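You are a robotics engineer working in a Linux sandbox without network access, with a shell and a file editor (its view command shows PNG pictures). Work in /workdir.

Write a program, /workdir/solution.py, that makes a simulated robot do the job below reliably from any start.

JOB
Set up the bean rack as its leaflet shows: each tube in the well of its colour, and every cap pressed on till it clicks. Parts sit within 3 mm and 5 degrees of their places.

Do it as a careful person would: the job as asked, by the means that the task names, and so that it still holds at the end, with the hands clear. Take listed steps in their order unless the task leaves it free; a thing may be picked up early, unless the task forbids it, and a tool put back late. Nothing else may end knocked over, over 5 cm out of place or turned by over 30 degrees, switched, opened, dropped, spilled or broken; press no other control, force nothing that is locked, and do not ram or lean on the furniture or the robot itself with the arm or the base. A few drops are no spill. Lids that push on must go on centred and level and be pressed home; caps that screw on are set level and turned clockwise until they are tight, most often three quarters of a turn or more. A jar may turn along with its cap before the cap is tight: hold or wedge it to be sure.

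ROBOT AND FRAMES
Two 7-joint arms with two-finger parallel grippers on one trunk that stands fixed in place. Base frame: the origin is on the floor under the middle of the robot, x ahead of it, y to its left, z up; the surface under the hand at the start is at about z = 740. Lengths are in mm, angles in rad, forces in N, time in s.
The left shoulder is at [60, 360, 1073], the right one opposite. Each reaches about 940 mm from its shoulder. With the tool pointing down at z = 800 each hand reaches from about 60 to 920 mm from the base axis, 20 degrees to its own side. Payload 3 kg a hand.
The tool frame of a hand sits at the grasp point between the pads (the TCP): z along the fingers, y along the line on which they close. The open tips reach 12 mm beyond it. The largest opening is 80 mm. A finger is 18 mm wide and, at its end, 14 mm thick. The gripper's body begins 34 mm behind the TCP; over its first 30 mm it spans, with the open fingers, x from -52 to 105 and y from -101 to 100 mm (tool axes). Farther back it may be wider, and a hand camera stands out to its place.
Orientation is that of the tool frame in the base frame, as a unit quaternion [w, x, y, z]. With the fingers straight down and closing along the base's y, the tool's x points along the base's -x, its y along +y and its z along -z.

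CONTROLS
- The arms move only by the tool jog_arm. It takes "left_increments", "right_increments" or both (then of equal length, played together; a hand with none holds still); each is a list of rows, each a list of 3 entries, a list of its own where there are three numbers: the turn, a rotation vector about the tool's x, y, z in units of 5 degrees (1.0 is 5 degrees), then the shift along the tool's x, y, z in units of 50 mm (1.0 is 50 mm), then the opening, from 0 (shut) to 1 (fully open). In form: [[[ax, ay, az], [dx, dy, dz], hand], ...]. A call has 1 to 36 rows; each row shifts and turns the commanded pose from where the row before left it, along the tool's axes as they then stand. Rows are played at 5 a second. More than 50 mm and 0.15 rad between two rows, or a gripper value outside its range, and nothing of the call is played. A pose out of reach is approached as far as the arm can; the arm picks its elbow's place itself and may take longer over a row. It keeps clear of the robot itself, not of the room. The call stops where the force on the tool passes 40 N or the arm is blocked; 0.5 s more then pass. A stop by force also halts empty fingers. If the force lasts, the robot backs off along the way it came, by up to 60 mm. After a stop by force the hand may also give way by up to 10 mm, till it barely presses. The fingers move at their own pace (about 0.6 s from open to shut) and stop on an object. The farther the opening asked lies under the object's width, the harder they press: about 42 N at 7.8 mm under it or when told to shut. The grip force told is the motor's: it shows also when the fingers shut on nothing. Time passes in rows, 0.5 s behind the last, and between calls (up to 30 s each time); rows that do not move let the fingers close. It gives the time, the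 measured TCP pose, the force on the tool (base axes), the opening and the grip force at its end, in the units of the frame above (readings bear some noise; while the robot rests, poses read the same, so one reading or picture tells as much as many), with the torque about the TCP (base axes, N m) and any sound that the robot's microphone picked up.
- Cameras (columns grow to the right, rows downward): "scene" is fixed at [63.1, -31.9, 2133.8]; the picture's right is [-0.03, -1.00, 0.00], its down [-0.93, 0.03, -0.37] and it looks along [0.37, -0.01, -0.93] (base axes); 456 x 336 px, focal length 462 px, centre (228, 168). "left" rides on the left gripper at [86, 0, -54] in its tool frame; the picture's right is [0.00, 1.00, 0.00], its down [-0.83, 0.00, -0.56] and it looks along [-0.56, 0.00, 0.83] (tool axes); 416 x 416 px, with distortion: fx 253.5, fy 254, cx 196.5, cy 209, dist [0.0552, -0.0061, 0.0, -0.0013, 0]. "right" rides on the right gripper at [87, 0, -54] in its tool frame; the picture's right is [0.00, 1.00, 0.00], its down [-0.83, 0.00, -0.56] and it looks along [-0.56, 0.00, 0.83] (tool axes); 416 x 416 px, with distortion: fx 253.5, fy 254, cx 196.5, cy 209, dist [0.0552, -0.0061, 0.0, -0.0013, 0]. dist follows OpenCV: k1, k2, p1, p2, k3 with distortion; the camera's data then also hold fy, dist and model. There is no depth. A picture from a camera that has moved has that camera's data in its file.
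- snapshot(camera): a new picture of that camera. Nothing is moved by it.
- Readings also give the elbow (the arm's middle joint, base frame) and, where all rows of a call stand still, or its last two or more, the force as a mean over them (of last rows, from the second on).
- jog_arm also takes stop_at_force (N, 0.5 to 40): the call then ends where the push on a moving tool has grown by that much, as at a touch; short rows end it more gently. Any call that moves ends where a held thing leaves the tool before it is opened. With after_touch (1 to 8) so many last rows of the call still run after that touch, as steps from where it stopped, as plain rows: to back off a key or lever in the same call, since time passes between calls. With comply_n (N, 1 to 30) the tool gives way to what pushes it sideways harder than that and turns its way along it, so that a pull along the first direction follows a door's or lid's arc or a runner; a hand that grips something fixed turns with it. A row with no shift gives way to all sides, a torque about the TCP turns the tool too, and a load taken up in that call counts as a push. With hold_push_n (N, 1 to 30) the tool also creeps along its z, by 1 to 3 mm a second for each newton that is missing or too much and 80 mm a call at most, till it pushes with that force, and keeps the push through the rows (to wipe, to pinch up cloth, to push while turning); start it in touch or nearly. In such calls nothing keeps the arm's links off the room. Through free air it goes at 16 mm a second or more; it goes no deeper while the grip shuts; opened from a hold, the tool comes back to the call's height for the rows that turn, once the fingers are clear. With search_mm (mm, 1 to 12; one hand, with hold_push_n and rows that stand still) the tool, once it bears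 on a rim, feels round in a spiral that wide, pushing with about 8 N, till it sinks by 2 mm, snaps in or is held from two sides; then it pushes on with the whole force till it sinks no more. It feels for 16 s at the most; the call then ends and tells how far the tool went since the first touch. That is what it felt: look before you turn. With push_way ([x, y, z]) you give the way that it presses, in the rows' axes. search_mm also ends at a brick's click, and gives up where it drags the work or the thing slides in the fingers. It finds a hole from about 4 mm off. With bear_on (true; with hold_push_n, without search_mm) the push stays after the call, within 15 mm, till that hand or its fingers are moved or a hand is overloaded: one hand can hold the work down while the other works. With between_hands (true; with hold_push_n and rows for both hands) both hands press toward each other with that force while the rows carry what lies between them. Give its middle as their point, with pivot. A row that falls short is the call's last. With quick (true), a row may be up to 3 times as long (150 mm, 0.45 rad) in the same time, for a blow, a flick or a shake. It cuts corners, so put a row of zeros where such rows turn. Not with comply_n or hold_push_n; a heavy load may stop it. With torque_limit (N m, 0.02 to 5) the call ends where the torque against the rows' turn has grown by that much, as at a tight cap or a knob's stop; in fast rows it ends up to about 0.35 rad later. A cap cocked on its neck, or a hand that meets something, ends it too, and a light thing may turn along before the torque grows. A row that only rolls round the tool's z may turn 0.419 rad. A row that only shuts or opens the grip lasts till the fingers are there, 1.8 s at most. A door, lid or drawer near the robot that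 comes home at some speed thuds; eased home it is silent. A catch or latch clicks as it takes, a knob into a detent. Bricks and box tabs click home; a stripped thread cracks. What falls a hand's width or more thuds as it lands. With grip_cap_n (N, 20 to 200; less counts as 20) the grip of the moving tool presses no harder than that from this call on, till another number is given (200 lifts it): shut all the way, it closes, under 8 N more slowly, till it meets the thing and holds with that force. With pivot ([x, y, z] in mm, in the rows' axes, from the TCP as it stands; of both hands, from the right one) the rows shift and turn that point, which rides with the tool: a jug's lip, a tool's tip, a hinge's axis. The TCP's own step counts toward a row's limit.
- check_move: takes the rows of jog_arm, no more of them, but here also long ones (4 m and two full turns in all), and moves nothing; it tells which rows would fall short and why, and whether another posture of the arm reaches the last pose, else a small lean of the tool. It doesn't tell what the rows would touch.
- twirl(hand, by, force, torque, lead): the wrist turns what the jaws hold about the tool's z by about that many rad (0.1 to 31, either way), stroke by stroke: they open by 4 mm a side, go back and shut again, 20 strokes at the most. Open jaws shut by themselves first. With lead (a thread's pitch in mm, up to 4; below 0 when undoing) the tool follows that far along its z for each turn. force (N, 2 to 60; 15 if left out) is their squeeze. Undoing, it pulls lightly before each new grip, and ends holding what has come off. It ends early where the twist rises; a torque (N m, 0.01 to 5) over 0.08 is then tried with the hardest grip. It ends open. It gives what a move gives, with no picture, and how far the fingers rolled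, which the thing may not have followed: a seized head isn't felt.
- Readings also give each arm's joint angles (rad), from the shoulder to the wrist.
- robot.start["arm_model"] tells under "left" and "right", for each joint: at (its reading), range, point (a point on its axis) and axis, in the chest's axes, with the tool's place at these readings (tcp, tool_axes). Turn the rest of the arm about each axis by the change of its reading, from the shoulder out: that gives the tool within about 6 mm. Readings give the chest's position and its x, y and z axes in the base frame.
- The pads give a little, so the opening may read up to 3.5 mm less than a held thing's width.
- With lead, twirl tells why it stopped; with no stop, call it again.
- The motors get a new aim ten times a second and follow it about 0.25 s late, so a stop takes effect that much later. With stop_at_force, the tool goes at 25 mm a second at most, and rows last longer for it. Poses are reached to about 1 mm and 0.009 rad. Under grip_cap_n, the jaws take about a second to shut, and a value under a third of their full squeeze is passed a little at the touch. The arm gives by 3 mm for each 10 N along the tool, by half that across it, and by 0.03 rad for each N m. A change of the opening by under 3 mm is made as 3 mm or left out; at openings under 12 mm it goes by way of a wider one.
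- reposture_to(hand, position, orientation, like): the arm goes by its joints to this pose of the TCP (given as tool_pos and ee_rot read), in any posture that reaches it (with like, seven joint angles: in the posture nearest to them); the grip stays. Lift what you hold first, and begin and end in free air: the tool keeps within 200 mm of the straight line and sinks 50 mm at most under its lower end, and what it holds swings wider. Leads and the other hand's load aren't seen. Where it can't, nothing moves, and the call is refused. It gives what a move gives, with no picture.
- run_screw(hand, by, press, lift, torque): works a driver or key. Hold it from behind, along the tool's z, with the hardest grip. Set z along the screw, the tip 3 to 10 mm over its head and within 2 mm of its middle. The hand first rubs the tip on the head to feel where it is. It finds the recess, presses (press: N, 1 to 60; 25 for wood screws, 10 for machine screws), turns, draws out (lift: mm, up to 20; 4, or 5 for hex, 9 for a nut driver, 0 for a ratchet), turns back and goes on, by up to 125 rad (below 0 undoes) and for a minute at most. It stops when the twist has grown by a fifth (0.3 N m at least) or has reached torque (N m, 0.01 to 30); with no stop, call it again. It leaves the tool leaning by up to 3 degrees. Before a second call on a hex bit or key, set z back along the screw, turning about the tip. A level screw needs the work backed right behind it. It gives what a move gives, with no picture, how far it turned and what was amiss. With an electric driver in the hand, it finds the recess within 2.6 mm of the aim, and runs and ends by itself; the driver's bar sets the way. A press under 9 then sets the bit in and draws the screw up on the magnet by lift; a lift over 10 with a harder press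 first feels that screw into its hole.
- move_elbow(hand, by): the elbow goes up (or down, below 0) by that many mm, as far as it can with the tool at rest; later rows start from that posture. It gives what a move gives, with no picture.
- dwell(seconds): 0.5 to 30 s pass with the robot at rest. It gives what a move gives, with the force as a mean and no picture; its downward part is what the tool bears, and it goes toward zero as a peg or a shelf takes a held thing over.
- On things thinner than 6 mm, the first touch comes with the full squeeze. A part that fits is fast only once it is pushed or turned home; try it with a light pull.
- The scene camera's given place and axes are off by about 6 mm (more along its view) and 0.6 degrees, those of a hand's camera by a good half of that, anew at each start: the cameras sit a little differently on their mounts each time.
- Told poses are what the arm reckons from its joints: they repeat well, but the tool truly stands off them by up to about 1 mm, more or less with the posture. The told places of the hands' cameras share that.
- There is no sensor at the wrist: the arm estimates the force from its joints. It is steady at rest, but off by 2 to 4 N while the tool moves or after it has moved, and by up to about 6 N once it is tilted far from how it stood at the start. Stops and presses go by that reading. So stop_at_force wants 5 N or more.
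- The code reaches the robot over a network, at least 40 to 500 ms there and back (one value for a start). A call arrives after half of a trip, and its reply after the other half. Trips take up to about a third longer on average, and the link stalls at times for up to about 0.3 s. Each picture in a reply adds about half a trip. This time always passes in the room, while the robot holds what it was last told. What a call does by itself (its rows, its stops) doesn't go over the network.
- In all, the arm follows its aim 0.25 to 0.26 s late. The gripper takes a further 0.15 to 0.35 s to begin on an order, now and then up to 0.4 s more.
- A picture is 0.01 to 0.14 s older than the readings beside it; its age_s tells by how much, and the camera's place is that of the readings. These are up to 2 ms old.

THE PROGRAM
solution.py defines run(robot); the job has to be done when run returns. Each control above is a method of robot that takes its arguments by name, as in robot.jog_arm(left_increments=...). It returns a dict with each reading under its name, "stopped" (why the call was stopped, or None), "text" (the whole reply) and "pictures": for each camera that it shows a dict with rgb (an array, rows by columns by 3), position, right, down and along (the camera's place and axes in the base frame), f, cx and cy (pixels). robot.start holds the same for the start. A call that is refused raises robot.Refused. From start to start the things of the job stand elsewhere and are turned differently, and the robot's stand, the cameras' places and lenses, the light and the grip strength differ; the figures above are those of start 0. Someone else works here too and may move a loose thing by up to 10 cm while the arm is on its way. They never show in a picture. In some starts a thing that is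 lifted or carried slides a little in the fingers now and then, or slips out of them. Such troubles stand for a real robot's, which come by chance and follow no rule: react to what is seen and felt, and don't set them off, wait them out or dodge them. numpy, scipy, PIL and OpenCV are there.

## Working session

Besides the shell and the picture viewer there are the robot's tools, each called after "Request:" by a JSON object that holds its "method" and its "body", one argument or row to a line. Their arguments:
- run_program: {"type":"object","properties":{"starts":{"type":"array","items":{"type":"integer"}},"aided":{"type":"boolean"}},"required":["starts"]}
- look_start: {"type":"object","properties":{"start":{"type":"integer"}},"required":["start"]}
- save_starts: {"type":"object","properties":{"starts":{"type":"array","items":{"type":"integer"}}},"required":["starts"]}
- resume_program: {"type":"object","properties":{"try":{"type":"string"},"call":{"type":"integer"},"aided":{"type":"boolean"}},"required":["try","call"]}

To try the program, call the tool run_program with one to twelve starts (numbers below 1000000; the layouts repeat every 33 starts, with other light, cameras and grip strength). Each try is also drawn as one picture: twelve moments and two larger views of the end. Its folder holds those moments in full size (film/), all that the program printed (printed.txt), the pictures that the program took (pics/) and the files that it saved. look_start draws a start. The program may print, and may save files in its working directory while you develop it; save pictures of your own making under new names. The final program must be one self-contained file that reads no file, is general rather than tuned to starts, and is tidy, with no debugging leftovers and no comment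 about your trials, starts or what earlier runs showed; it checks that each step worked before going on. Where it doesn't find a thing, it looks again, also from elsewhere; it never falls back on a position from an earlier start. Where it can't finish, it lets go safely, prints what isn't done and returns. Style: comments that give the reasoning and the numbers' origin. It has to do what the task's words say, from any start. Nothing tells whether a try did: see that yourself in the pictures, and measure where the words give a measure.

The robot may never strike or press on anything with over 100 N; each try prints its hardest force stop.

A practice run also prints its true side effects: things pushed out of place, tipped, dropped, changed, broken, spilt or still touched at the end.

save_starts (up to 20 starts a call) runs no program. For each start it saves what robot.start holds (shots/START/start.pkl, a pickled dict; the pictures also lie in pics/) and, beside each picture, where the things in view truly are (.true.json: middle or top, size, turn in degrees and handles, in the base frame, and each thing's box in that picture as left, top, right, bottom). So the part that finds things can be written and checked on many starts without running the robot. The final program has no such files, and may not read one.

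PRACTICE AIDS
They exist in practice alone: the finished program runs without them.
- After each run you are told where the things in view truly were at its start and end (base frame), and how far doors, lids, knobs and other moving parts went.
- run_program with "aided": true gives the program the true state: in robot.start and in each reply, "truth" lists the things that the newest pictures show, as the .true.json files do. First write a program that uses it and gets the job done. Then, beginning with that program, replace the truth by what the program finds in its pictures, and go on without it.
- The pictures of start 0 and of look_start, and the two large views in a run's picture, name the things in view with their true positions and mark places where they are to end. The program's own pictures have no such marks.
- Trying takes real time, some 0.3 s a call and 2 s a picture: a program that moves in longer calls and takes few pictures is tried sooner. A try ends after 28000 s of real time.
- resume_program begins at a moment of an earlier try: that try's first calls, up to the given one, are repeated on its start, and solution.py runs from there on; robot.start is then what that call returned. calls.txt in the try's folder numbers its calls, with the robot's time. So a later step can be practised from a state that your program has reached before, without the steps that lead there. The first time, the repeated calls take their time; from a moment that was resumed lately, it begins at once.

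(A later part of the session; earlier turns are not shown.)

```bash
cd /workdir && cat src/f_plan.py
```

```text
# ---------------------------------------------------------------- planning

HOVER = 90.0     # from this far back, the point between the pads' way lies in the middle of the picture
TRAVEL = 10.0    # clearance on the way: the arm cuts corners a little
SPARES = np.array([12, 7])  # how much wider than a part the fingers open, if there is room and if there is not
SEATING_LEAN, MOST_LEAN = 32 * DEG, 52 * DEG  # of the hand: at the rack, where it has to feel well, and anywhere
BALL = np.array([[0, 0, 0, 75.0]])  # encloses the arm round its elbow, forearm and wrist joints
# Here the upper arm stands upright, so the joints can go back to their usual angles with the elbow at rest.
PARK = {hand: tool_pose((605, 330 * SIDE[hand], 1170), -60 * DEG * SIDE[hand]) for hand in HANDS}
MEETINGS = [(490, 0, z) for z in (880, 930, 980)]  # where a part changes hands: low, in case it falls
RACK = np.array([(-143, -46, -BASE_HEIGHT), (143, 46, 90)])  # the room that it takes up, whichever way it faces

State = namedtuple("State", "tool joints")
Move = namedtuple("Move", "cost hand tool opening route end stroke", defaults=[None])  # the route ends short of `tool`


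def backed(tool):
    return tool @ pose(-Z * HOVER)


def bare(points):
    """A skin without thickness."""
    return np.c_[points, np.zeros(len(points))]


def awkwardness(hand, tool):
    """A cheap guess of how badly the pose suits the arm. Its last joint is midway with the camera 45 degrees outward."""
    lean, yaw = lean_and_yaw(tool)
    natural = np.arctan2(tool[1, 3] - 360 * SIDE[hand], tool[0, 3] - 60) - 45 * DEG * SIDE[hand]
    return (wrapped(yaw - natural) / (130 * DEG)) ** 2 + max(0, -SIDE[hand] * tool[1, 3] / 100)


def has_room(hand, tool):
    """Whether the pose is far enough from the other arm, which is parked."""
    return SIDE[hand] * tool[1, 3] > -170


def crowding(room):
    return 2 * ramp(room, 8, 0) ** 2


def cheapest(options, work_out, enough=4):
    """The best result of work_out(*option) over options that begin with a lower bound of its cost."""
    results = []
    for option in sorted(options, key=lambda option: option[0]):
        if len(results) == enough or any(result.cost <= option[0] for result in results):
            break
        results += filter(None, [work_out(*option)])
    return min(results, key=lambda result: result.cost, default=None)


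def second_holds(part, grip):
    """(cost, pose in the holding tool's frame) of the ways in which the other hand can take a part from its upper end."""
    holder = [Solid(np.eye(4), box) for box in hand_boxes(part.width)]
    for cost, grasp in part.grasps():
        if grasp[2, 2] < -np.cos(13 * DEG):
            hold = grip @ grasp
            room = clearance(hand_skin(part.width + SPARES[0]), segment(backed(hold), hold, 30), holder)
            if room > 1:
                yield cost + crowding(room), hold


def poses_behind(part, way):
    """(cost, tool pose) of the shut fingers just short of the part, to push it this way."""
    skin, body, solids = hand_skin(0)[:, :3], part.skin(part.T), part.solids()
    tips, low, top = skin[skin[:, 2] > -20], body[:, 2].min(), body[:, 2].max()
    steps = ((part.T[:3, 3] - body) @ way).max() + np.arange(45, -20, -1.5)
    for quarter, lean, aside in itertools.product(range(4), (0, -20, 20, -35, 35, -50, 50), (0, -25, 25)):
        R = turn((np.cross(Z, way) * lean + way * aside) * DEG) @ turn(Z * quarter * np.pi / 2) @ axes(-Z, way)
        lowest = (tips @ R.T)[:, 2].min()
        for height in np.arange(low + 3, min(top - 6, low + 24), 4):  # a low push does not tip the part
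            tool = pose((*part.T[:2, 3], height - lowest), R)
            points = apply(tool, tips) - steps[:, None, None] * way
            touching = np.min([solid.distance(points).min(1) for solid in solids], 0) < 0.5
            if touching.any():
                cost = (lean / 25) ** 2 + (aside / 15) ** 2 + (height - low) / 10 + quarter % 2
                yield cost, shifted(tool, -way * (steps[touching][0] + 1.5))


@contextmanager
def imagined(part, by):
    """Lets the part count as shifted for a while."""
    true, part.T = part.T, shifted(part.T, by)
    try:
        yield
    finally:
        part.T = true


class Planner:
    """Chooses grasps and ways that keep clear of the room and within the arms' reach. The idle arm is parked."""

    def __init__(self, arms, room):
        self.arms, self.room = arms, room

    def state(self, hand):
        return State(self.arms.aim[hand], self.arms.joints(hand))

    def follow(self, hand, state, path, solids):
        """The state at the path's end, if the arm can follow it and keeps clear itself."""
        chain = self.arms.chain[hand]
        track = chain.follow(state.joints, path)
        if track is None:
            return None

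        def room(track):
            joints = [chain.forward(q)[1] for q in track]
            return clearance(BALL, [pose(p) for j in joints for p in (j[3], (j[3] + j[5]) / 2, j[5], j[6])], solids)

        least = room(track[::-3])  # an arm that is too near already may still move away
        return State(path[-1], track[-1]) if least > 0 or least > room([state.joints]) - 3 else None

    def strain(self, hand, state):
        """A cost for joints near their ends and for a nearly straight elbow."""
        low, high = self.arms.chain[hand].range.T
        return (ramp(np.minimum(state.joints - low, high - state.joints), 0.4, 0.1).sum()
                + 2 * ramp(state.joints[3], 1.0, 0.65))

    def route(self, hand, state, goal, opening, solids, load=None, grip=None):
        """The lowest clear way: straight, or up, across and down. Returns its rows and the state at its end."""
        skin, step, start = hand_skin(opening), 40, state.tool
        if load:
            skin, step = np.vstack([skin, bare(load.skin(grip))]), load.step
        if not is_clear(skin, [goal], solids):
            return None, None
        top = max(start[2, 3], goal[2, 3])
        levels = [[shifted(T, Z * (top + rise - T[2, 3])) for T in (start, goal)] for rise in range(0, 260, 20)]
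        for long_way in (False, True):
            if self.arms.chain[hand].follow(state.joints, segment(start, goal, 80, long_way)) is None:
                continue
            for a, b in [(start, goal)] + levels:
                if is_clear(skin, [a, b], solids, TRAVEL) and is_clear(skin, segment(a, b, 20, long_way), solids, TRAVEL):
                    # A row at rest in each corner lets the arm catch up.
                    path = (segment(start, a, step) + [a] + segment(a, b, step, long_way) + [b] + segment(b, goal, step))
                    end = self.follow(hand, state, path, solids)
                    if end and is_clear(skin, segment(b, goal, 15), solids):
                        return path, end
                    break
        return None, None

    def reach(self, cost, hand, state, tool, hover, openings, solids, load=None, grip=None):
        """The move that brings the fingers to `tool` in a straight line from `hover`, with the first opening that fits."""
        for extra, opening in enumerate(openings):
            skin = hand_skin(opening)
            if not (is_clear(skin, [tool], solids) and is_clear(skin, segment(hover, tool, 12), solids)):
                continue
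            route, end = self.route(hand, state, hover, opening, solids, load, grip)
            end = end and self.follow(hand, end, segment(hover, tool, 45), solids)
            if end is None:
                return None
            # The table, the board and the part itself are bound to be near, and are known well.
            others = [s for s in solids[2:] if s.distance(tool[:3, 3]) > 8]
            cost += extra + crowding(clearance(skin, segment(hover, tool, 30), others))
            return Move(cost + self.strain(hand, end) + len(route) / 60, hand, tool, opening, route, end)
        return None

    def put(self, part, places, hand, state, grip, most_lean=SEATING_LEAN):
        """How to bring a held part to one of the places, each a (cost, pose)."""
        solids, options = self.room.solids(without=[part]), []
        for cost, place in places:
            tool = place @ inverse(grip)
            if lean_of(tool) < most_lean:
                options.append((cost + (lean_of(tool) / (25 * DEG)) ** 2 + awkwardness(hand, tool), tool))
        return cheapest(options, lambda cost, tool: self.reach(
            cost, hand, state, tool, shifted(tool, Z * part.hover), part.span(grip) + SPARES, solids, part, grip), enough=3)

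    def grasp_options(self, part, solids, spare=SPARES[1]):
        """(cost, tool pose) of the grasps that have room, the cheapest first within each width."""
        by_span = {}
        for cost, grasp in part.grasps():
            tool = part.T @ grasp
            if -tool[2, 2] > np.cos(MOST_LEAN):
                by_span.setdefault(part.span(grasp), []).append((cost + (lean_of(tool) / (25 * DEG)) ** 2, tool))
        for span, options in by_span.items():
            yield from fitting(hand_skin(span + spare), options, solids)

    def pick(self, part, places, without=(), enough=12):
        """How to take a part, if possible so that the same hand can bring it to one of the places."""
        solids, options = self.room.solids(without), []
        for (cost, tool), hand in itertools.product(self.grasp_options(part, solids), HANDS):
            # Whether the part can be put straight in its place shows in its slant; else it has to change hands.
            askew = tool[:3, 2] @ part.T[:3, 2] > -np.cos(SEATING_LEAN)
            if has_room(hand, tool):
                options.append((cost + 6 * askew + awkwardness(hand, tool), hand, tool, askew))

        def work_out(cost, hand, tool, askew):
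            grip = inverse(tool) @ part.T
            move = self.reach(cost, hand, self.state(hand), tool, backed(tool), part.span(grip) + SPARES, solids)
            if move is None:
                return None
            skin = apply(tool, hand_skin(move.opening)[:, :3])
            extra = 5 * self.room.clutter(skin[np.argsort(skin[:, 2])[:200]])
            if places and (askew or not self.put(part, places, hand, move.end, grip)):
                # If it cannot be handed over either, it can at least be left at a better place.
                extra += 6 * (not askew) + 15 * (not part.is_round or next(second_holds(part, grip), None) is None)
            return move._replace(cost=move.cost + extra)

        return cheapest(options, work_out, enough)

    def shove(self, part):
        """How to push a part with the shut fingertips to where it can be taken, in one stroke or as the first of two."""
        room, ways = self.room, [heading(yaw) for yaw in part.shoving_yaws()]
        others, skin = room.solids(without=[part]), hand_skin(0)
        behind = lru_cache(maxsize=None)(lambda k: list(poses_behind(part, ways[k])))

        def offset(plan):
            return sum((ways[k] * length for k, length in plan), np.zeros(3))

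        def longer(plan):
            """The plans with one more stroke that the part has room for. What it touches does not count for 10 mm."""
            body = bare(part.skin(shifted(part.T, offset(plan) + 4 * Z)))
            for k, way in enumerate(ways):
                for length in (25, 45, 70, 110, 160, 220):
                    if (abs(way @ offset(plan)) > 1 or not room.is_safe(part.T[:3, 3] + offset(plan) + way * (length + 40))
                            or not is_clear(body, segment(pose(way * 10), pose(way * length), 5), others, -2)):
                        break
                    yield plan + ((k, length),)

        @lru_cache(maxsize=None)
        def last_move(plan):
            before, stroke = offset(plan[:-1]), offset(plan[-1:])
            ends = [(cost, shifted(tool, before + stroke)) for cost, tool in behind(plan[-1][0])]
            with imagined(part, before):
                solids = room.solids()

            def move_to(cost, hand, end):
                tool = shifted(end, -stroke)
                path = segment(tool, end, 10) + segment(end, backed(end), 15)
                move = is_clear(skin, path, others) and self.reach(
                    cost, hand, self.state(hand), tool, backed(tool), [0], solids)
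                return move._replace(stroke=stroke) if move and self.follow(hand, move.end, path, others) else None

            return cheapest([(cost + awkwardness(hand, end), hand, end) for cost, end in fitting(skin, ends, others)
                             for hand in HANDS if has_room(hand, end) and has_room(hand, shifted(end, -stroke))], move_to, 2)

        def work_out(cost, plan):
            with imagined(part, offset(plan)):
                pick = self.pick(part, None, enough=1)
            return last_move(plan[:1])._replace(cost=cost + pick.cost) if pick and last_move(plan) else None

        def best_of(plans):
            return cheapest([(np.linalg.norm(offset(plan)) / 60, plan) for plan in plans], work_out)

        singles = list(longer(()))
        return best_of(singles) or best_of(double for single in singles if last_move(single) for double in longer(single))

    def handover(self, part, places, meeting):
        """The giver's route to the meeting, and the taker's move to hold the part from its upper end."""
        giver, taker, solids = part.hand, OTHER[part.hand], self.room.solids()
        giver_boxes, holds = hand_boxes(part.width), list(second_holds(part, part.grip))
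        offers = [tool_pose(meeting, -SIDE[giver] * (90 + swivel) * DEG, -lean * DEG) @ pose(R=turn(Z * roll * DEG))
                  for swivel in (0, -20, 20) for lean in range(15, 106, 15) for roll in range(0, 360, 30)]
        options = []
        for (k, offer), (cost, hold) in itertools.product(enumerate(offers), holds):
            tool = offer @ hold
            if SIDE[taker] * tool[1, 2] < 0 and tool[2, 2] < 0.3:  # the taker comes from its own side
                options.append((cost + sum((lean_of(T) / (60 * DEG)) ** 2 + 2 * T[0, 2] ** 2 - T[0, 2] + awkwardness(h, T)
                                           for h, T in ((giver, offer), (taker, tool))), k, tool))

        @lru_cache(maxsize=None)
        def offering(k):
            opening = part.width + SPARES[0]
            route, end = self.route(giver, self.state(giver), offers[k], opening, solids, part, part.grip)
            back = segment(offers[k], backed(offers[k]), 30)
            if end and is_clear(hand_skin(opening), back, solids, TRAVEL) and self.follow(giver, end, back, solids):
                return route, self.strain(giver, end)
            return None, 0

        def work_out(cost, k, tool):
            route, strain = offering(k)
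            around = solids + [Solid(offers[k], box) for box in giver_boxes] + part.solids(offers[k] @ part.grip)
            move = route and self.reach(
                cost + strain, taker, self.state(taker), tool, backed(tool), part.width + SPARES, around)
            if move and self.put(part, places, taker, move.end, inverse(tool) @ offers[k] @ part.grip):
                return move._replace(route=(route, move.route))
            return None

        return cheapest(sorted(options, key=lambda option: option[0])[:300], work_out, enough=3)

    def sites(self):
        """Places for the base on the table before the board, where both hands reach all wells with ease.

        The finished rack must leave room to take the other parts.
        """
        room = self.room
        solids, needs = room.solids(without=[room.base]), []
        for part in room.standing():
            if part is not room.base and apply(inverse(room.board), part.T[:3, 3])[1] < -80:
                best = itertools.islice(self.grasp_options(part, solids, SPARES[0]), 24 if abs(part.T[2, 2]) > 0.7 else 4)
                needs.append([apply(tool, hand_skin(part.width + SPARES[0])[::3, :3]) for _, tool in best])
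        sites = []
        for x, y in itertools.product(range(-250, 251, 25), (-335, -320, -305, -290)):
            T = room.board @ pose((x, y, TABLE + BASE_HEIGHT - BOARD))
            rack, upper = Solid(T, RACK), Solid(T, RACK * (1, 0.5, 1))
            if abs(T[1, 3]) < 170 and is_clear(bare(rack.skin(12)), [np.eye(4)], solids[1:], 5):
                cost = (T[1, 3] / 100) ** 2 + ((y + 305) / 40) ** 2 + 20 * room.clutter(rack.skin(20))
                cost += sum(6 * ramp(upper.distance(np.array(skins)).min(1).max(), 25, 0) ** 2 for skins in needs if skins)
                sites.append((cost, T))
        sites.sort(key=lambda site: site[0])
        return [(cost, T @ spin) for cost, T in sites[:4] for spin in HALF_TURNS]

    def spare_places(self, part, R, away_from=None):
        """Roomy places on the table or the board where a part can be left, turned as near to the rotation R as it can."""
        room = self.room
        solids, places = room.solids(without=[part]), []
        if part is not room.base and not room.base.seated:  # keep the rack's site free
            solids += [Solid(T, RACK) for _, T in self.sites()[:1]]
        flat = part.resting(R)
        slant = rotvec(R @ flat.T)
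        # A cap falls flat by itself from up to 63 degrees, which spares the hand from leaning so far.
        tilts = [a for a in (0, 18, 36, 50) if a == 0 or isinstance(part, Cap) and a * DEG < np.linalg.norm(slant) + 0.1]
        for x, y in itertools.product(range(-300, 301, 50), (-300, -255, -210, -60, 0, 60)):
            spot = apply(room.board, (x, y, 0 if abs(y) < BOARD_HALF[1] else TABLE - BOARD))
            # The hand's body needs 110 mm round it, and both arms work best 560 mm before their shoulders.
            crowd = ramp(min(s.distance(spot + 35 * Z) for s in solids[2:] if s.high[2] > BOARD + 12), 130, 30)
            cost = 6 * crowd + (spot[0] - 600) ** 2 / 200 ** 2 + (abs(spot[1]) - 170) ** 2 / 120 ** 2
            if away_from is not None:
                cost += 40 * ramp(np.linalg.norm(spot[:2] - away_from[:2, 3]), 190, 130)
            for yaw, tilt in itertools.product((0, 90, 180, 270), tilts):
                T = pose(spot, turn(Z * yaw * DEG) @ turn(unit(slant) * tilt * DEG) @ flat)
                skin = part.skin(T)
                rise = Z * (spot[2] - skin[:, 2].min())
                outside = np.abs(apply(inverse(room.board), skin)[:, :2]) > np.subtract(BOARD_HALF, 12)
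                overhangs = spot[2] > TABLE + 8 and outside.any()
                if not overhangs and is_clear(bare(skin), [pose(rise + 17 * Z)], solids, 15):
                    places.append((cost + tilt / 12 + 20 * room.clutter(skin), shifted(T, rise)))
        return places
```

```bash
cd /workdir && sed -n 1,300p src/g_job.py
```

```text
# ---------------------------------------------------------------- the job

# Where the left hand looks from, as (x, y, z, yaw, tilt); the right hand mirrors it. All lie over the tallest things
# and before the leaflet. The second tour is for when something was not found.
TOURS = (((420, 230, 1080, 0, 10), (690, 260, 1040, 0, 10), (680, 280, 1020, -90, 0), (560, 120, 1020, -160, 0),
          (500, 110, 990, -70, 25), (560, 20, 990, 0, 0), (640, 160, 1020, 55, 0)),
         ((330, 80, 1050, -30, 15), (480, 330, 1060, 20, 20), (720, 330, 1050, 30, 15), (730, 60, 990, -60, 20),
          (520, 300, 1040, -120, 20)))

# How far a fit may stray from what is expected, as three shifts and three turns: for a loose part and for one on the
# rack in base axes, and for one in the fingers in tool axes.
RESTING = (30, 30, 0.7, 0.15 * DEG, 0.15 * DEG, 0.5)
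LEANING = (30, 30, 0.7, DEG, DEG, 0.5)
SEATED = (0.8, 0.8, 10, 0.7 * DEG, 0.7 * DEG, 0.5 * DEG)
ASKEW = (6, 6, 10, 15 * DEG, 15 * DEG, 5 * DEG)
GRIPPED = (0.8, 1.5, 0.8, 0.3 * DEG, 0.5 * DEG, 0.3 * DEG)
SLID = (15, 1.5, 15, 0.4 * DEG, 20 * DEG, 0.4 * DEG)

REACHES = (16, 12, 8, 5, 3, 2, 1.5)  # how far to either side edges are sought, round by round

TOUCH = 7.0  # N; the force reading wanders by up to 4 N
STIFFNESS = 3.6  # N/mm of the arm along the tool
MOST_FAILURES = 9  # for one part


class Job:
    def __init__(self, robot):
        self.robot, self.arms, self.room = robot, Arms(robot), Room()
        self.planner = Planner(self.arms, self.room)
        self.mounts, self.calibrated = {hand: np.eye(4) for hand in HANDS}, False
        self.parked_joints = {}

    # ---- moving

    def check_hold(self, hand):
        part = self.room.held_by(hand)
        if part and not -5 < self.arms.gap(hand) - part.span(part.grip) < 3:
            part.hand = part.T = None
            raise Trouble(f"the {part.name} has left the fingers")

    def carry(self, hand, path):
        try:
            self.arms.travel(hand, path)
        finally:
            self.check_hold(hand)

    def go(self, hand, goal):
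        """Goes there by a clear way. Tells whether there was one."""
        part = self.room.held_by(hand)
        route, _ = self.planner.route(hand, self.planner.state(hand), goal, self.arms.gap(hand) // 4 * 4 + 8 if part else 80,
                                      self.room.solids(), part, part and part.grip)
        if route:
            self.arms.opening[hand] = 0 if part else 80
            self.carry(hand, route)
        return bool(route)

    def park(self, hand):
        """Takes the hand out of the other's way, and back to its usual posture if the elbow has wandered."""
        arms = self.arms
        here = arms.aim[hand]
        if distance(here, PARK[hand]) > 5 and not self.go(hand, PARK[hand]):  # then the joints must find their own way
            self.carry(hand, segment(here, shifted(here, Z * max(0, 1000 - here[2, 3])), 30))
        usual = self.parked_joints.setdefault(hand, arms.joints(hand))
        if distance(arms.aim[hand], PARK[hand]) > 5 or np.abs(arms.joints(hand) - usual).max() > 0.5:
            arms.reposture(hand, PARK[hand], usual)
            self.check_hold(hand)

    # ---- looking

    def look(self, hand):
        reply = self.arms.note(self.robot.snapshot(camera=hand))
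        return View(reply["pictures"][hand], hand, self.arms.pose(hand), self.arms.gap(hand), self.mounts)

    def hide_around(self, view, T, but=()):
        """Takes what is held, and the parts that stand between the camera and the pose T, out of the picture."""
        eye = view.camera[:3, 3]
        for part in self.room.parts:
            if part.hand:
                part.T = self.arms.pose(part.hand) @ part.grip
            if part.T is not None and part not in but and part is not self.room.base and (
                    part.hand or np.linalg.norm(part.T[:3, 3] - eye) < np.linalg.norm(T[:3, 3] - eye) - 10):
                view.hide(part.skin(part.T))
        return view

    def tour(self, hand, stations):
        self.park(OTHER[hand])
        views = []
        for station in stations:
            with suppress(Trouble):  # a picture less does no harm
                if self.go(hand, station):
                    views.append(self.look(hand))
        part = self.room.held_by(hand)
        for view in views if part else ():
            view.hide(part.skin(view.tool @ part.grip))
        return views

    def rack_views(self):
        """Two close pictures of the rack from its side, low enough to show the bands under the caps."""
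        base = self.room.base.T
        away = base[:3, 1] * np.sign(base[0, 1])
        stations = [tool_pose(apply(base, (x, 0, 175)) - 45 * away, np.arctan2(away[1], away[0])) for x in (-65, 65)]
        hand = min(HANDS, key=lambda h: (bool(self.room.held_by(h)), distance(self.arms.aim[h], base)))
        return self.tour(hand, stations)

    def survey(self):
        """Finds everything anew."""
        room, views = self.room, []
        for part in [part for part in room.parts if part.hand]:
            with suppress(Trouble):  # it would hide much, and might fall on the way
                self.leave(part)
        for stations in TOURS:
            for hand in HANDS:
                s = SIDE[hand]
                views += self.tour(hand, [tool_pose((x, s * y, z), s * yaw * DEG, tilt * DEG)
                                          for x, y, z, yaw, tilt in stations])
            self.take_stock(views)
            if room.leaflet is not None and all(part.hand or part.T is not None for part in room.parts):
                break
        if room.board is None or room.base.T is None:
            raise Trouble("the board or the base was not found")

    def take_stock(self, views):
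        room, base, bar = self.room, self.room.base, self.room.bar
        last_seen = base.T
        for part in room.standing():
            part.T = part.T if part.seated else None
        if not base.hand:
            base.T = find_base(views, rack_outline if bar.seated else base_outline, last_seen if base.seated else None)
        if base.T is None:
            base.seated = bar.seated
            return
        if base.seated and not bar.seated and distance(base.T, last_seen) > 20:
            base.seated = False
        if base.seated:
            self.check_seats()
        if not self.calibrated:  # roughly, to find the bar by
            base.T, = calibrate(views, [(base_outline, base.T, FREE)], self.mounts)
        if not (bar.hand or bar.seated) and bar.T is None:
            bar.T = find_bar(views, base.T)
        if not self.calibrated and bar.T is not None:
            base.T, bar.T = calibrate(views, [(base_outline, base.T, FREE), (bar_outline, bar.T, FREE)], self.mounts)
            self.calibrated = True
        board = find_board(views)
        if board is None:
            return
        leaflet = find_leaflet(views, board)
        room.board, room.leaflet = board, room.leaflet if leaflet is None else leaflet
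        room.wood = wood_plan(views, TABLE)
        for tube in room.tubes:
            if tube.T is None:
                tube.T = find_tube(views, tube.colour)
        for part in room.standing():
            if not part.seated and part is not base:
                part.settle()
        solids = room.solids()[4:]
        caps = find_caps(views, board, lambda spot: min(s.distance(spot) for s in solids) < 7)
        for cap, T in zip([cap for cap in room.caps if cap.T is None], caps):
            cap.T = T

    def check_seats(self):
        """Sees which parts are in the rack. A seated bar and a cap that has clicked cannot come off by themselves."""
        room, views = self.room, self.rack_views()
        for part in room.parts[1:]:
            if part.hand or not room.under(part).seated:
                continue
            seat = room.seat_of(part)
            if part.seated and part in room.tubes:
                # Without its band no edge of that colour is found at all.
                _, share, count = part.fit(views, seat, SEATED, outline=tube_outline(part.colour, in_rack=True))
                part.seated = share > 0.15 or count < 15
                part.T = seat if part.seated else None
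            elif part.seated and (part is room.bar or part.clicked):
                part.T = seat
            else:
                self.see_on_rack(part, views)

    def see_on_rack(self, part, views):
        """Sees whether the part is at its seat, and whether it is down there or stuck higher or askew."""
        seat, outline = self.room.seat_of(part), part.seated_outline
        if isinstance(part, Tube) and stands_on_its_foil(views, part.colour, seat):
            part.T, part.seated, part.turned = seat @ REVERSED, False, True
            return
        results = [part.fit(views, shifted(seat, Z * rise), SEATED, outline=outline) for rise in (-4, 0, 5, 10)]
        T = best_fit([result for result in results if result[2] > 15], part.least_share)
        if T is None and part not in self.room.tubes:
            T = best_fit([part.fit(views, shifted(seat, Z * rise), ASKEW) for rise in (4, 12)], 0.75)
        part.seated = T is not None and part.displacement(shifted(T, Z * max(0, seat[2, 3] - T[2, 3])), seat) < 4
        if T is not None and T[2, 3] > seat[2, 3] - 6.5:  # lower down, a bare tube's end passes for a cap
            part.T = T
        else:
            part.T, part.seated = None, False

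    def look_again(self, part, view):
        """Fits a loose part in a close picture."""
        if isinstance(part, Tube) and self.room.bar.seated and distance(part.T, self.room.seat_of(part)) < 10:
            return  # the rack hides much of it, but holds it in place
        flat = np.abs(part.T[2, :3]).max() > np.cos(2 * DEG) or isinstance(part, Tube)
        self.hide_around(view, part.T, but=[part])
        # A wide search finds a part that has moved a little, but may take a near edge for a faint one beyond it.
        T, share, count = max((part.fit([view], part.T, RESTING if flat else LEANING, reaches)
                               for reaches in (REACHES[4:], REACHES[2:], REACHES)), key=lambda result: result[1])
        if share < 0.45 or count < 15:
            raise Trouble(f"the {part.name} is not where it was")
        if isinstance(part, Cap) and hollowness([view], T) > 0:
            T = part.fit([view], T @ REVERSED, RESTING if flat else LEANING, (3, 2, 1.5))[0]
        part.T = T

    def see_grip(self, part, view):
        """Sees how the part sits in the fingers. It counts as slid only if that matches the picture clearly better."""
        def merit(result):  # the share alone would favour poses that show few edges
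            return (result[1] - 0.3) * result[2]

        tool = self.arms.pose(part.hand)
        best = part.fit([view], tool @ part.grip, GRIPPED, (3, 2, 1.5), tool)
        least, count = 1.12 * merit(best) + 3, best[2]
        for angle, along, across in itertools.product((0, -10, 10, -20, 20), (0, 6, 12, 18, -6), (0, -7, 7)):
            start = tool @ pose((across, 0, along), turn(Y * angle * DEG)) @ part.grip
            slid = part.fit([view], start, SLID, (5, 3, 2, 1.5), tool)
            if merit(slid) > max(merit(best), least) and slid[1] > (0.78 if part.is_round else 0.55) and slid[2] > 25:
                best = slid
            if best[1] > 0.85 and best[2] > 0.85 * count:
                break
        if best[1] > 0.4:
            part.grip = inverse(tool) @ best[0]

    def see_seat(self, part, view):
        """Sees where exactly the part has to go, with the camera that has just seen the part."""
        room = self.room
        if isinstance(part, Cap):
            under, outline, slack = part.tube, part.tube.seated_outline, (4, 4, 1, DEG, DEG, DEG)
        else:
            under, slack = room.base, (4, 4, 1, 0.1 * DEG, 0.1 * DEG, DEG)
            outline = rack_outline if room.bar.seated else base_outline
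            for tube in [tube for tube in room.tubes if tube.seated]:
                view.hide(tube.skin(tube.T))
        self.hide_around(view, room.seat_of(part), but=[under, room.bar] if room.bar.seated else [under])
        T, share, count = under.fit([view], under.T, slack, (5, 3, 2, 1.5), outline=outline)
        if count < 15:
            return  # hidden, so the last sight of it has to do; lowering feels whether that was right
        if share < (0.25 if isinstance(part, Cap) else 0.38):  # a dark band in the hand's shadow shows no edges
            raise Trouble(f"the seat of the {part.name} is not where it was")
        under.T = T

    # ---- handling

    def move_in(self, hand, tool):
        """Moves the fingers in along their own line, feeling for the last 45 mm. Tells whether they got there."""
        arms, near = self.arms, tool @ pose(-Z * 45)
        stop = arms.line(hand, near, 15) or arms.line(hand, tool, 5, stop_at_force=TOUCH)
        return not stop or distance(arms.pose(hand), tool) < 3

    def close_on(self, part, hand, tool):
        """Moves the open fingers in, shuts them, and sees that they have the part. Returns the grip."""
        arms, back = self.arms, self.arms.aim[hand]
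        arrived = self.move_in(hand, tool)
        if arrived and part is self.room.base:  # get all of the block that there is
            arms.line(hand, shifted(tool, -Z * 6), 1, stop_at_force=TOUCH)
            arms.line(hand, shifted(arms.aim[hand], Z * 1.0))
        if arrived:
            opening = arms.opening[hand]
            arms.grip(hand, 0)
            if -5 < arms.gap(hand) - part.span(inverse(tool) @ part.T) < 3:
                return part.squared(inverse(arms.pose(hand)) @ part.T)
            arms.grip(hand, opening)
        arms.line(hand, back, 15)
        raise Trouble(f"the fingers missed the {part.name}")

    def approach(self, part, move):
        """Goes to where the move's last stretch begins, and looks. Returns the tool's goal, if the move still holds."""
        hand, relative = move.hand, inverse(part.T) @ move.tool
        self.park(OTHER[hand])
        self.arms.opening[hand] = move.opening
        self.carry(hand, move.route)
        self.look_again(part, self.look(hand))
        tool = part.T @ relative
        holds = distance(tool, move.tool) < 12 and angle_between(tool, move.tool) < 8 * DEG and is_clear(
            hand_skin(move.opening), segment(self.arms.aim[hand], tool, 12), self.room.solids(), -1.5)
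        return tool if holds else None

    def take(self, part, places):
        for hand in HANDS:
            if abs(self.arms.joints(hand)[2]) > 1:  # the upper arm has twisted, bit by bit
                self.park(hand)
        for _ in range(5):
            move = self.planner.pick(part, places)
            if move is None:
                self.make_room(part)
            elif (tool := self.approach(part, move)) is not None:
                hand = move.hand
                part.grip, part.hand = self.close_on(part, hand, tool), hand
                self.carry(hand, segment(self.arms.aim[hand], shifted(self.arms.aim[hand], Z * 12), 5))
                return
        raise Trouble(f"there is no way to take the {part.name}")

    def neighbours(self, T, within, but):
        """The loose parts round a pose, the nearest first."""
        near = [p for p in self.room.standing() if not p.seated and p is not but and distance(p.T, T) < within]
        return sorted(near, key=lambda p: distance(p.T, T))
```

```bash
cd /workdir && sed -n 300,600p src/g_job.py; cat dev_job.py
```

```text
        return sorted(near, key=lambda p: distance(p.T, T))

    def put_aside(self, parts, away_from):
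        """Moves the first of the parts that can be taken. Tells whether there was one."""
        part = next((p for p in parts if self.planner.pick(p, None, enough=1)), None)
        if part:
            self.take(part, None)
            self.leave(part, away_from)
        return part is not None

    def make_room(self, part):
        """Puts aside one of the loose parts that keep the hand from this one, or else pushes them apart."""
        near = self.neighbours(part.T, 260, part)
        if self.planner.pick(part, None, near, enough=1):
            blocking = list(near)
            for other in sorted(near[::-1], key=lambda p: p.is_round):  # spare the long ones first, then the far ones
                if self.planner.pick(part, None, [p for p in blocking if p is not other], enough=1):
                    blocking.remove(other)
            if self.put_aside(blocking, part.T):
                return
        if self.shove(part):
            return
        for other in near:  # these may be in the way of a push
            close = other.is_round and not is_clear(bare(other.skin(other.T)), [np.eye(4)], part.solids(), 60)
            if close and (self.put_aside([other], part.T) or self.shove(other)):
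                return
        part.failures += 2
        raise Trouble(f"the {part.name} is out of reach")

    def shove(self, part):
        """Pushes a part to where it can be taken. Tells whether there was a way."""
        arms, move = self.arms, self.planner.shove(part)
        tool = move and self.approach(part, move)
        if tool is not None:
            hand = move.hand
            if self.move_in(hand, tool):
                arms.line(hand, shifted(tool, move.stroke + 3 * unit(move.stroke)), 5, stop_at_force=part.weight + TOUCH)
                part.T = shifted(part.T, arms.pose(hand)[:3, 3] - tool[:3, 3] - 3 * unit(move.stroke))
                arms.line(hand, shifted(arms.aim[hand], -2 * unit(move.stroke)))
            self.carry(hand, segment(arms.aim[hand], backed(arms.aim[hand]), 15))
            self.look_again(part, self.look(hand))
        return move is not None

    def see_offer(self, part, taker):
        """Sees the part in the giver's fingers with the taker's camera, and which end of a tube comes first."""
        arms, giver, view = self.arms, part.hand, self.look(taker)
        for box in hand_boxes(arms.gap(giver))[:4]:
            view.hide(apply(arms.pose(giver), corners(box)))
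        self.see_grip(part, view)
        if isinstance(part, Tube) and not part.turned and not shows_foil(view, arms.pose(giver) @ part.grip):
            part.grip, part.turned = part.grip @ TUBE_REVERSED, True  # just once, as foil may mirror something dark
        part.T = arms.pose(giver) @ part.grip

    def hand_over(self, part, places):
        """Turns the part the right way up by passing it to the other hand. Tells whether there was a way."""
        arms, giver, taker = self.arms, part.hand, OTHER[part.hand]
        for _ in range(3):
            self.park(taker)
            moves = filter(None, (self.planner.handover(part, places, meeting) for meeting in MEETINGS))
            move = next(moves, None)
            if move is None:
                break
            planned = part.grip
            self.carry(giver, move.route[0])
            self.see_grip(part, self.look(giver))
            if part.displacement(planned, part.grip) > 6:
                continue
            grasp = inverse(arms.aim[giver] @ planned) @ move.tool
            arms.opening[taker] = move.opening
            self.carry(taker, move.route[1])
            self.see_offer(part, taker)
            if part.displacement(planned, part.grip) < 9:
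                part.grip, part.hand = self.close_on(part, taker, part.T @ grasp), taker
                arms.grip(giver, part.width + SPARES[0])
                self.carry(giver, segment(arms.aim[giver], backed(arms.aim[giver]), 20))
                self.check_hold(taker)
                self.park(giver)
                return True
        return False

    def line_up(self, part, places, most_lean=SEATING_LEAN):
        """Carries the part over one of the places, and looks. Returns that place, the opening and the picture."""
        hand, arms = part.hand, self.arms
        self.park(OTHER[hand])
        for _ in range(3):
            move = self.planner.put(part, places, hand, self.planner.state(hand), part.grip, most_lean)
            if move is None:
                return None
            place = move.tool @ part.grip
            self.carry(hand, move.route)
            self.see_grip(part, view := self.look(hand))
            if part.displacement(place, move.tool @ part.grip) < 8:
                return place, move.opening, view
        raise Trouble(f"the {part.name} keeps sliding in the fingers")

    def lower(self, part, place, entry):
        """Lowers the part till it stands, feeling for the way in where it catches. Tells whether it got down."""
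        arms, hand, tool = self.arms, part.hand, place @ inverse(part.grip)
        start = shifted(tool, Z * (entry + 7))
        self.carry(hand, segment(arms.aim[hand], shifted(start, Z * 13), 15))
        self.carry(hand, segment(arms.aim[hand], start, 4))
        for searches_left in (2, 1, 0):
            bottom = shifted(start, Z * (tool[2, 3] - 6 - start[2, 3]))
            arms.play(hand, [start] + segment(start, bottom, 2), stop_at_force=TOUCH)
            self.check_hold(hand)
            if arms.pose(hand)[2, 3] - tool[2, 3] < (4.5 if entry else 8):
                return True
            if entry and searches_left:  # else just go on: under a heavy load, the force reading can fake a touch
                arms.play(hand, [arms.aim[hand]] * 3, hold_push_n=8, search_mm=4.5, push_way=(-tool[2, :3]).tolist())
            start = arms.aim[hand]
        self.carry(hand, segment(arms.aim[hand], shifted(arms.aim[hand], Z * (entry + 20)), 8))
        return False

    def press(self, hand):
        """Presses down harder and harder till the cap clicks. Only the last step passes the arm's stop at 40 N."""
        arms = self.arms
        for force in (12, 19, 26, 32, 37, 50):
            deeper = np.clip((force - arms.force(hand)[2]) / STIFFNESS, 0.5, 4)
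            if arms.clicked or arms.play(hand, [shifted(arms.aim[hand], -Z * deeper)] * 2):
                break
        arms.play(hand, [shifted(arms.pose(hand), Z * 0.5)])

    def release(self, part, opening):
        arms, hand = self.arms, part.hand
        part.T, part.hand = arms.pose(hand) @ part.grip, None
        arms.grip(hand, opening)
        self.carry(hand, segment(arms.aim[hand], shifted(arms.aim[hand], Z * 75), 15))
        return self.look(hand)

    def leave(self, part, away_from=None):
        """Puts a held part down on a free place."""
        places = self.planner.spare_places(part, (self.arms.aim[part.hand] @ part.grip)[:3, :3], away_from)
        found = self.line_up(part, places, MOST_LEAN)
        if not (found and self.lower(part, found[0], 0)):
            raise Trouble(f"there is no place to leave the {part.name}")
        place, opening, _ = found
        view = self.release(part, opening)
        part.T = pose(place[:3, 3], part.resting(place[:3, :3]))
        part.T = shifted(part.T, Z * (part.skin(place)[:, 2].min() - part.skin(part.T)[:, 2].min()))
        self.look_again(part, view)

    def set_base(self):
        """Sets the base flat on the table before the board."""
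        base = self.room.base
        if not base.hand:
            self.take(base, self.planner.sites())
        found = self.line_up(base, self.planner.sites(), MOST_LEAN)
        if not (found and self.lower(base, found[0], 0)):
            raise Trouble("the base could not be set down")
        view = self.release(base, found[1])
        base.T, base.seated = found[0], True
        self.look_again(base, view)

    def install(self, part):
        """Brings the bar, a tube or a cap to its seat."""
        room = self.room

        def places():
            return [(0, room.seat_of(part) @ spin) for spin in part.spins()]

        if not part.hand:
            self.take(part, places())
        for _ in range(4):
            found = self.line_up(part, places())
            if found is None:
                if part.is_round and self.hand_over(part, places()):
                    continue
                part.failures += 1
                self.leave(part)  # where it has room, it can be taken in a better way
                if part.failures > 2:  # or else something stands too near the rack
                    self.put_aside(self.neighbours(room.seat_of(part), 160, part), room.base.T)
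                return
            (place, opening, view), hand = found, part.hand
            spin = inverse(room.seat_of(part)) @ place
            if part is room.bar:  # it hides the base, so step aside
                over = self.arms.aim[hand]
                if not any(self.go(hand, shifted(over, over[:3, 1] * side)) for side in (95 * np.sign(over[0, 1]), -95 * np.sign(over[0, 1]))):
                    raise Trouble("there is no view of the base")
                view = self.look(hand)
                self.go(hand, over)
            self.see_seat(part, view)
            self.arms.clicked = False
            if self.lower(part, room.seat_of(part) @ spin, part.entry):
                if isinstance(part, Cap):
                    self.press(hand)
                view = self.release(part, opening)
                self.see_on_rack(part, [self.hide_around(view, part.T, but=[part, room.bar, room.under(part)])])
                if isinstance(part, Cap) and self.arms.clicked:  # that tells more than a picture can
                    part.T, part.seated, part.clicked = room.seat_of(part), True, True
                if not part.seated:
                    raise Trouble(f"the {part.name} does not seem to sit right")
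                return
        self.leave(part)
        raise Trouble(f"the {part.name} does not go in")

    def press_again(self, cap):
        """Presses a cap that has not clicked with the shut fingertips."""
        arms = self.arms
        hand = min(HANDS, key=lambda h: distance(arms.aim[h], cap.T))
        self.park(OTHER[hand])
        tips = tool_pose(apply(cap.T, Z * (CAP_HALF + 12)), -SIDE[hand] * 60 * DEG)
        if not self.go(hand, shifted(tips, Z * 30)):
            raise Trouble(f"the {cap.name} is out of reach")
        arms.grip(hand, 0)
        arms.clicked = False
        arms.line(hand, shifted(tips, -Z * 6), 3, stop_at_force=TOUCH)
        self.press(hand)
        self.carry(hand, segment(arms.aim[hand], shifted(tips, Z * 60), 15))
        cap.clicked = arms.clicked
        if not cap.clicked:
            cap.failures += MOST_FAILURES

    # ---- the order of things

    def undone(self):
        return [p for p in self.room.parts if not p.seated or isinstance(p, Cap) and not p.clicked]

    def next_part(self):
        """The leaflet's next part that has something to sit on. One that has failed too often waits for the others."""
        room = self.room
        ready = [part for part in self.undone()
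                 if part.failures < 1.5 * MOST_FAILURES and (part is room.base or room.under(part).seated)]
        return min(ready, key=lambda part: part.failures >= MOST_FAILURES, default=None)

    def step(self, part):
        for held in [p for p in self.room.parts if p.hand and p is not part]:
            self.leave(held)
        if part.T is None and not part.hand:
            part.failures += 2
            raise Trouble(f"the {part.name} was not found")
        if part is self.room.base:
            self.set_base()
        elif part.seated:
            self.press_again(part)
        else:
            self.install(part)

    def do(self):
        unsure, part = True, self.room.base
        for _ in range(60):
            try:
                if unsure:
                    self.survey()
                unsure, part = False, self.next_part()
                if part is None and self.room.base.seated and self.room.base.T is not None:
                    self.check_seats()
                    unsure = self.next_part() is not None
                if part is None and not unsure:
                    break
                if part:
                    self.step(part)
            except Exception as trouble:  # whatever it was, the way on begins with a new look at everything
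                print("Looking again, as", trouble)
                unsure = True
                if part:
                    part.failures += 1

    def finish(self):
        for part in [p for p in self.room.parts if p.hand]:
            try:
                self.leave(part)
            except (Trouble, self.robot.Refused) as trouble:
                print("Not put down:", trouble)
        for hand in HANDS:
            try:
                self.park(hand)
            except (Trouble, self.robot.Refused) as trouble:
                print("Not parked:", trouble)
        undone = [part.name for part in self.undone()]
        print("Not done: " + ", ".join(undone) if undone else "The rack is set up, and all five caps have clicked.")


def run(robot):
    job = Job(robot)
    job.do()
    job.finish()

import pickle,time,sys,traceback
np.set_printoptions(suppress=True,precision=1,linewidth=200)
LOG=[];JOGS=[];DBG=open('dbg.txt','w',buffering=1)
def dbg(*a): print(*a,file=DBG)
def caller(n=2): return sys._getframe(n).f_code.co_name
def tdesc(T):
    l,y=lean_and_yaw(T);return f"{T[:3,3]} y{y/DEG:.0f} l{lean_of(T)/DEG:.0f}"
_fit=fit
def fit(views,outline,start,*a,**k):
    r=_fit(views,outline,start,*a,**k);c=caller();c=caller(3) if c=='fit' else c;c=caller(4) if c=='<listcomp>' and caller(4)=='see_on_rack' else c
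    if c in('look_again','see_grip','see_seat','see_on_rack','see_offer','check_seats','recheck'):
        F=views[0].tool if c=='see_grip' else np.eye(4)
        dbg(f"    fit {c} v{len(LOG)-1} d{F[:3,:3].T@(r[0]-start)[:3,3]} r{F[:3,:3].T@rotvec(r[0][:3,:3]@start[:3,:3].T)/DEG} sh{r[1]:.2f} n{r[2]}")
    return r
_lead=foil_end_lead
def foil_end_lead(views,T):
    r=_lead(views,T)
    if caller()!='settle_tube': dbg(f"    lead {caller()} {r:.2f}")
    return r
_hol=hollowness
def hollowness(views,T):
    r=_hol(views,T)
    if caller()!='settle_cap': dbg(f"    hollow {caller()} {r:.2f}")
    return r
_sf=shows_foil
def shows_foil(v,T):
    r=_sf(v,T);dbg('    foil',r);return r
CAP=560
class Proxy:
    def __init__(s,robot): s.r=robot;s.start=robot.start;s.Refused=robot.Refused;s.n=0
    def __getattr__(s,name):
        def f(**k):
            s.n+=1
            if s.n>CAP: raise KeyboardInterrupt
            r=getattr(s.r,name)(**k);s.last=r
            if name!='snapshot':
                if caller(3)=='grip' and caller(4)=='close_on': dbg('    grip gaps',r['left_finger_gap'],r['right_finger_gap'])
                h='left' if 'left_increments' in k or k.get('hand')=='left' else 'right'
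                if r['stopped'] or r.get('heard') or name!='jog_arm' or caller(4)=='press': dbg(f"    #{s.n} {name} {h} {np.array(r[h+'_tool_pos'])} F{np.array(r[h+'_force'])} gap{r[h+'_finger_gap']} {r.get('heard') or ''} {(r['stopped'] or '')[:110]}")
            return r
        return f
_play=Arms.play
def play(self,hand,path,**o):
    q=self.joints(hand);T0=self.aim[hand];r=_play(self,hand,path,**o)
    JOGS.append((hand,q,T0,path,self.joints(hand),r))
    if not r and not o and distance(self.pose(hand),path[-1])>3 and caller()!='press': dbg('    SHORT',hand,tdesc(self.pose(hand)),'wanted',tdesc(path[-1]),self.joints(hand))
    return r
Arms.play=play
class DevJob(Job):
    def look(self,hand):
        reply=self.arms.note(self.robot.snapshot(camera=hand));p=dict(reply['pictures'][hand])
        v=View(p,hand,self.arms.pose(hand),self.arms.gap(hand),self.mounts)
        p['rgb']=cv2.imencode('.png',p['rgb'])[1]
        LOG.append(dict(hand=hand,picture=p,tool=v.tool,gap=self.arms.gap(hand),tag=caller(),truth=reply.get('truth'),call=self.robot.n,mounts=dict(self.mounts),
            parts={x.name:(x.T,x.hand,x.grip,x.seated) for x in self.room.parts}))
        return v
def trace(name):
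    f=getattr(Job,name)
    def g(self,*a,**k):
        t=time.process_time()
        dbg(f"{'' if name in('step','survey') else '  '}#{self.robot.n} t{self.arms.readings['clock']:.0f} {name}",*[x.name for x in a if isinstance(x,Part)],*[x for x in a if isinstance(x,str)],*[tdesc(x) for x in a if name=='close_on' and isinstance(x,np.ndarray)])
        try: r=f(self,*a,**k)
        except Exception as e: dbg('  !!',name,repr(e)[:200] if isinstance(e,(Trouble,self.robot.Refused)) else 'EXC'+traceback.format_exc());raise
        if name=='hand_over': dbg('    ->',r)
        if name=='close_on': dbg('    gap',self.arms.gap(a[1]),'grip',r[:3,3],'q',self.arms.joints(a[1]))
        if name=='lower': dbg('    ->',r,'left',(self.arms.pose(a[0].hand)-a[1]@inverse(a[0].grip))[:3,3],tdesc(self.arms.pose(a[0].hand)))
        if name=='survey': dbg('  '+' '.join(f"{x.name[:3]}"+('*' if x.seated else '')+('None' if x.T is None else f"{x.T[:3,3].round().astype(int)}z{x.T[2,2]:.1f}") for x in self.room.parts))
        return r
    setattr(DevJob,name,g)
for n in 'survey step close_on shove make_room hand_over lower press leave press_again check_seats'.split(): trace(n)
def run(robot):
    job=DevJob(Proxy(robot))
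    try:
        job.do();job.finish()
    except KeyboardInterrupt: print('call cap')
    except Exception: dbg(traceback.format_exc());print('EXC',traceback.format_exc()[-150:])
    finally:
        dbg('END calls',job.robot.n,'clock',job.arms.readings['clock'],'pics',len(LOG),'cpu',round(time.process_time()))
        pickle.dump(dict(log=LOG,jogs=JOGS,start={k:v for k,v in robot.start.items() if k!='pictures'}),open('log.pkl','wb'))
```

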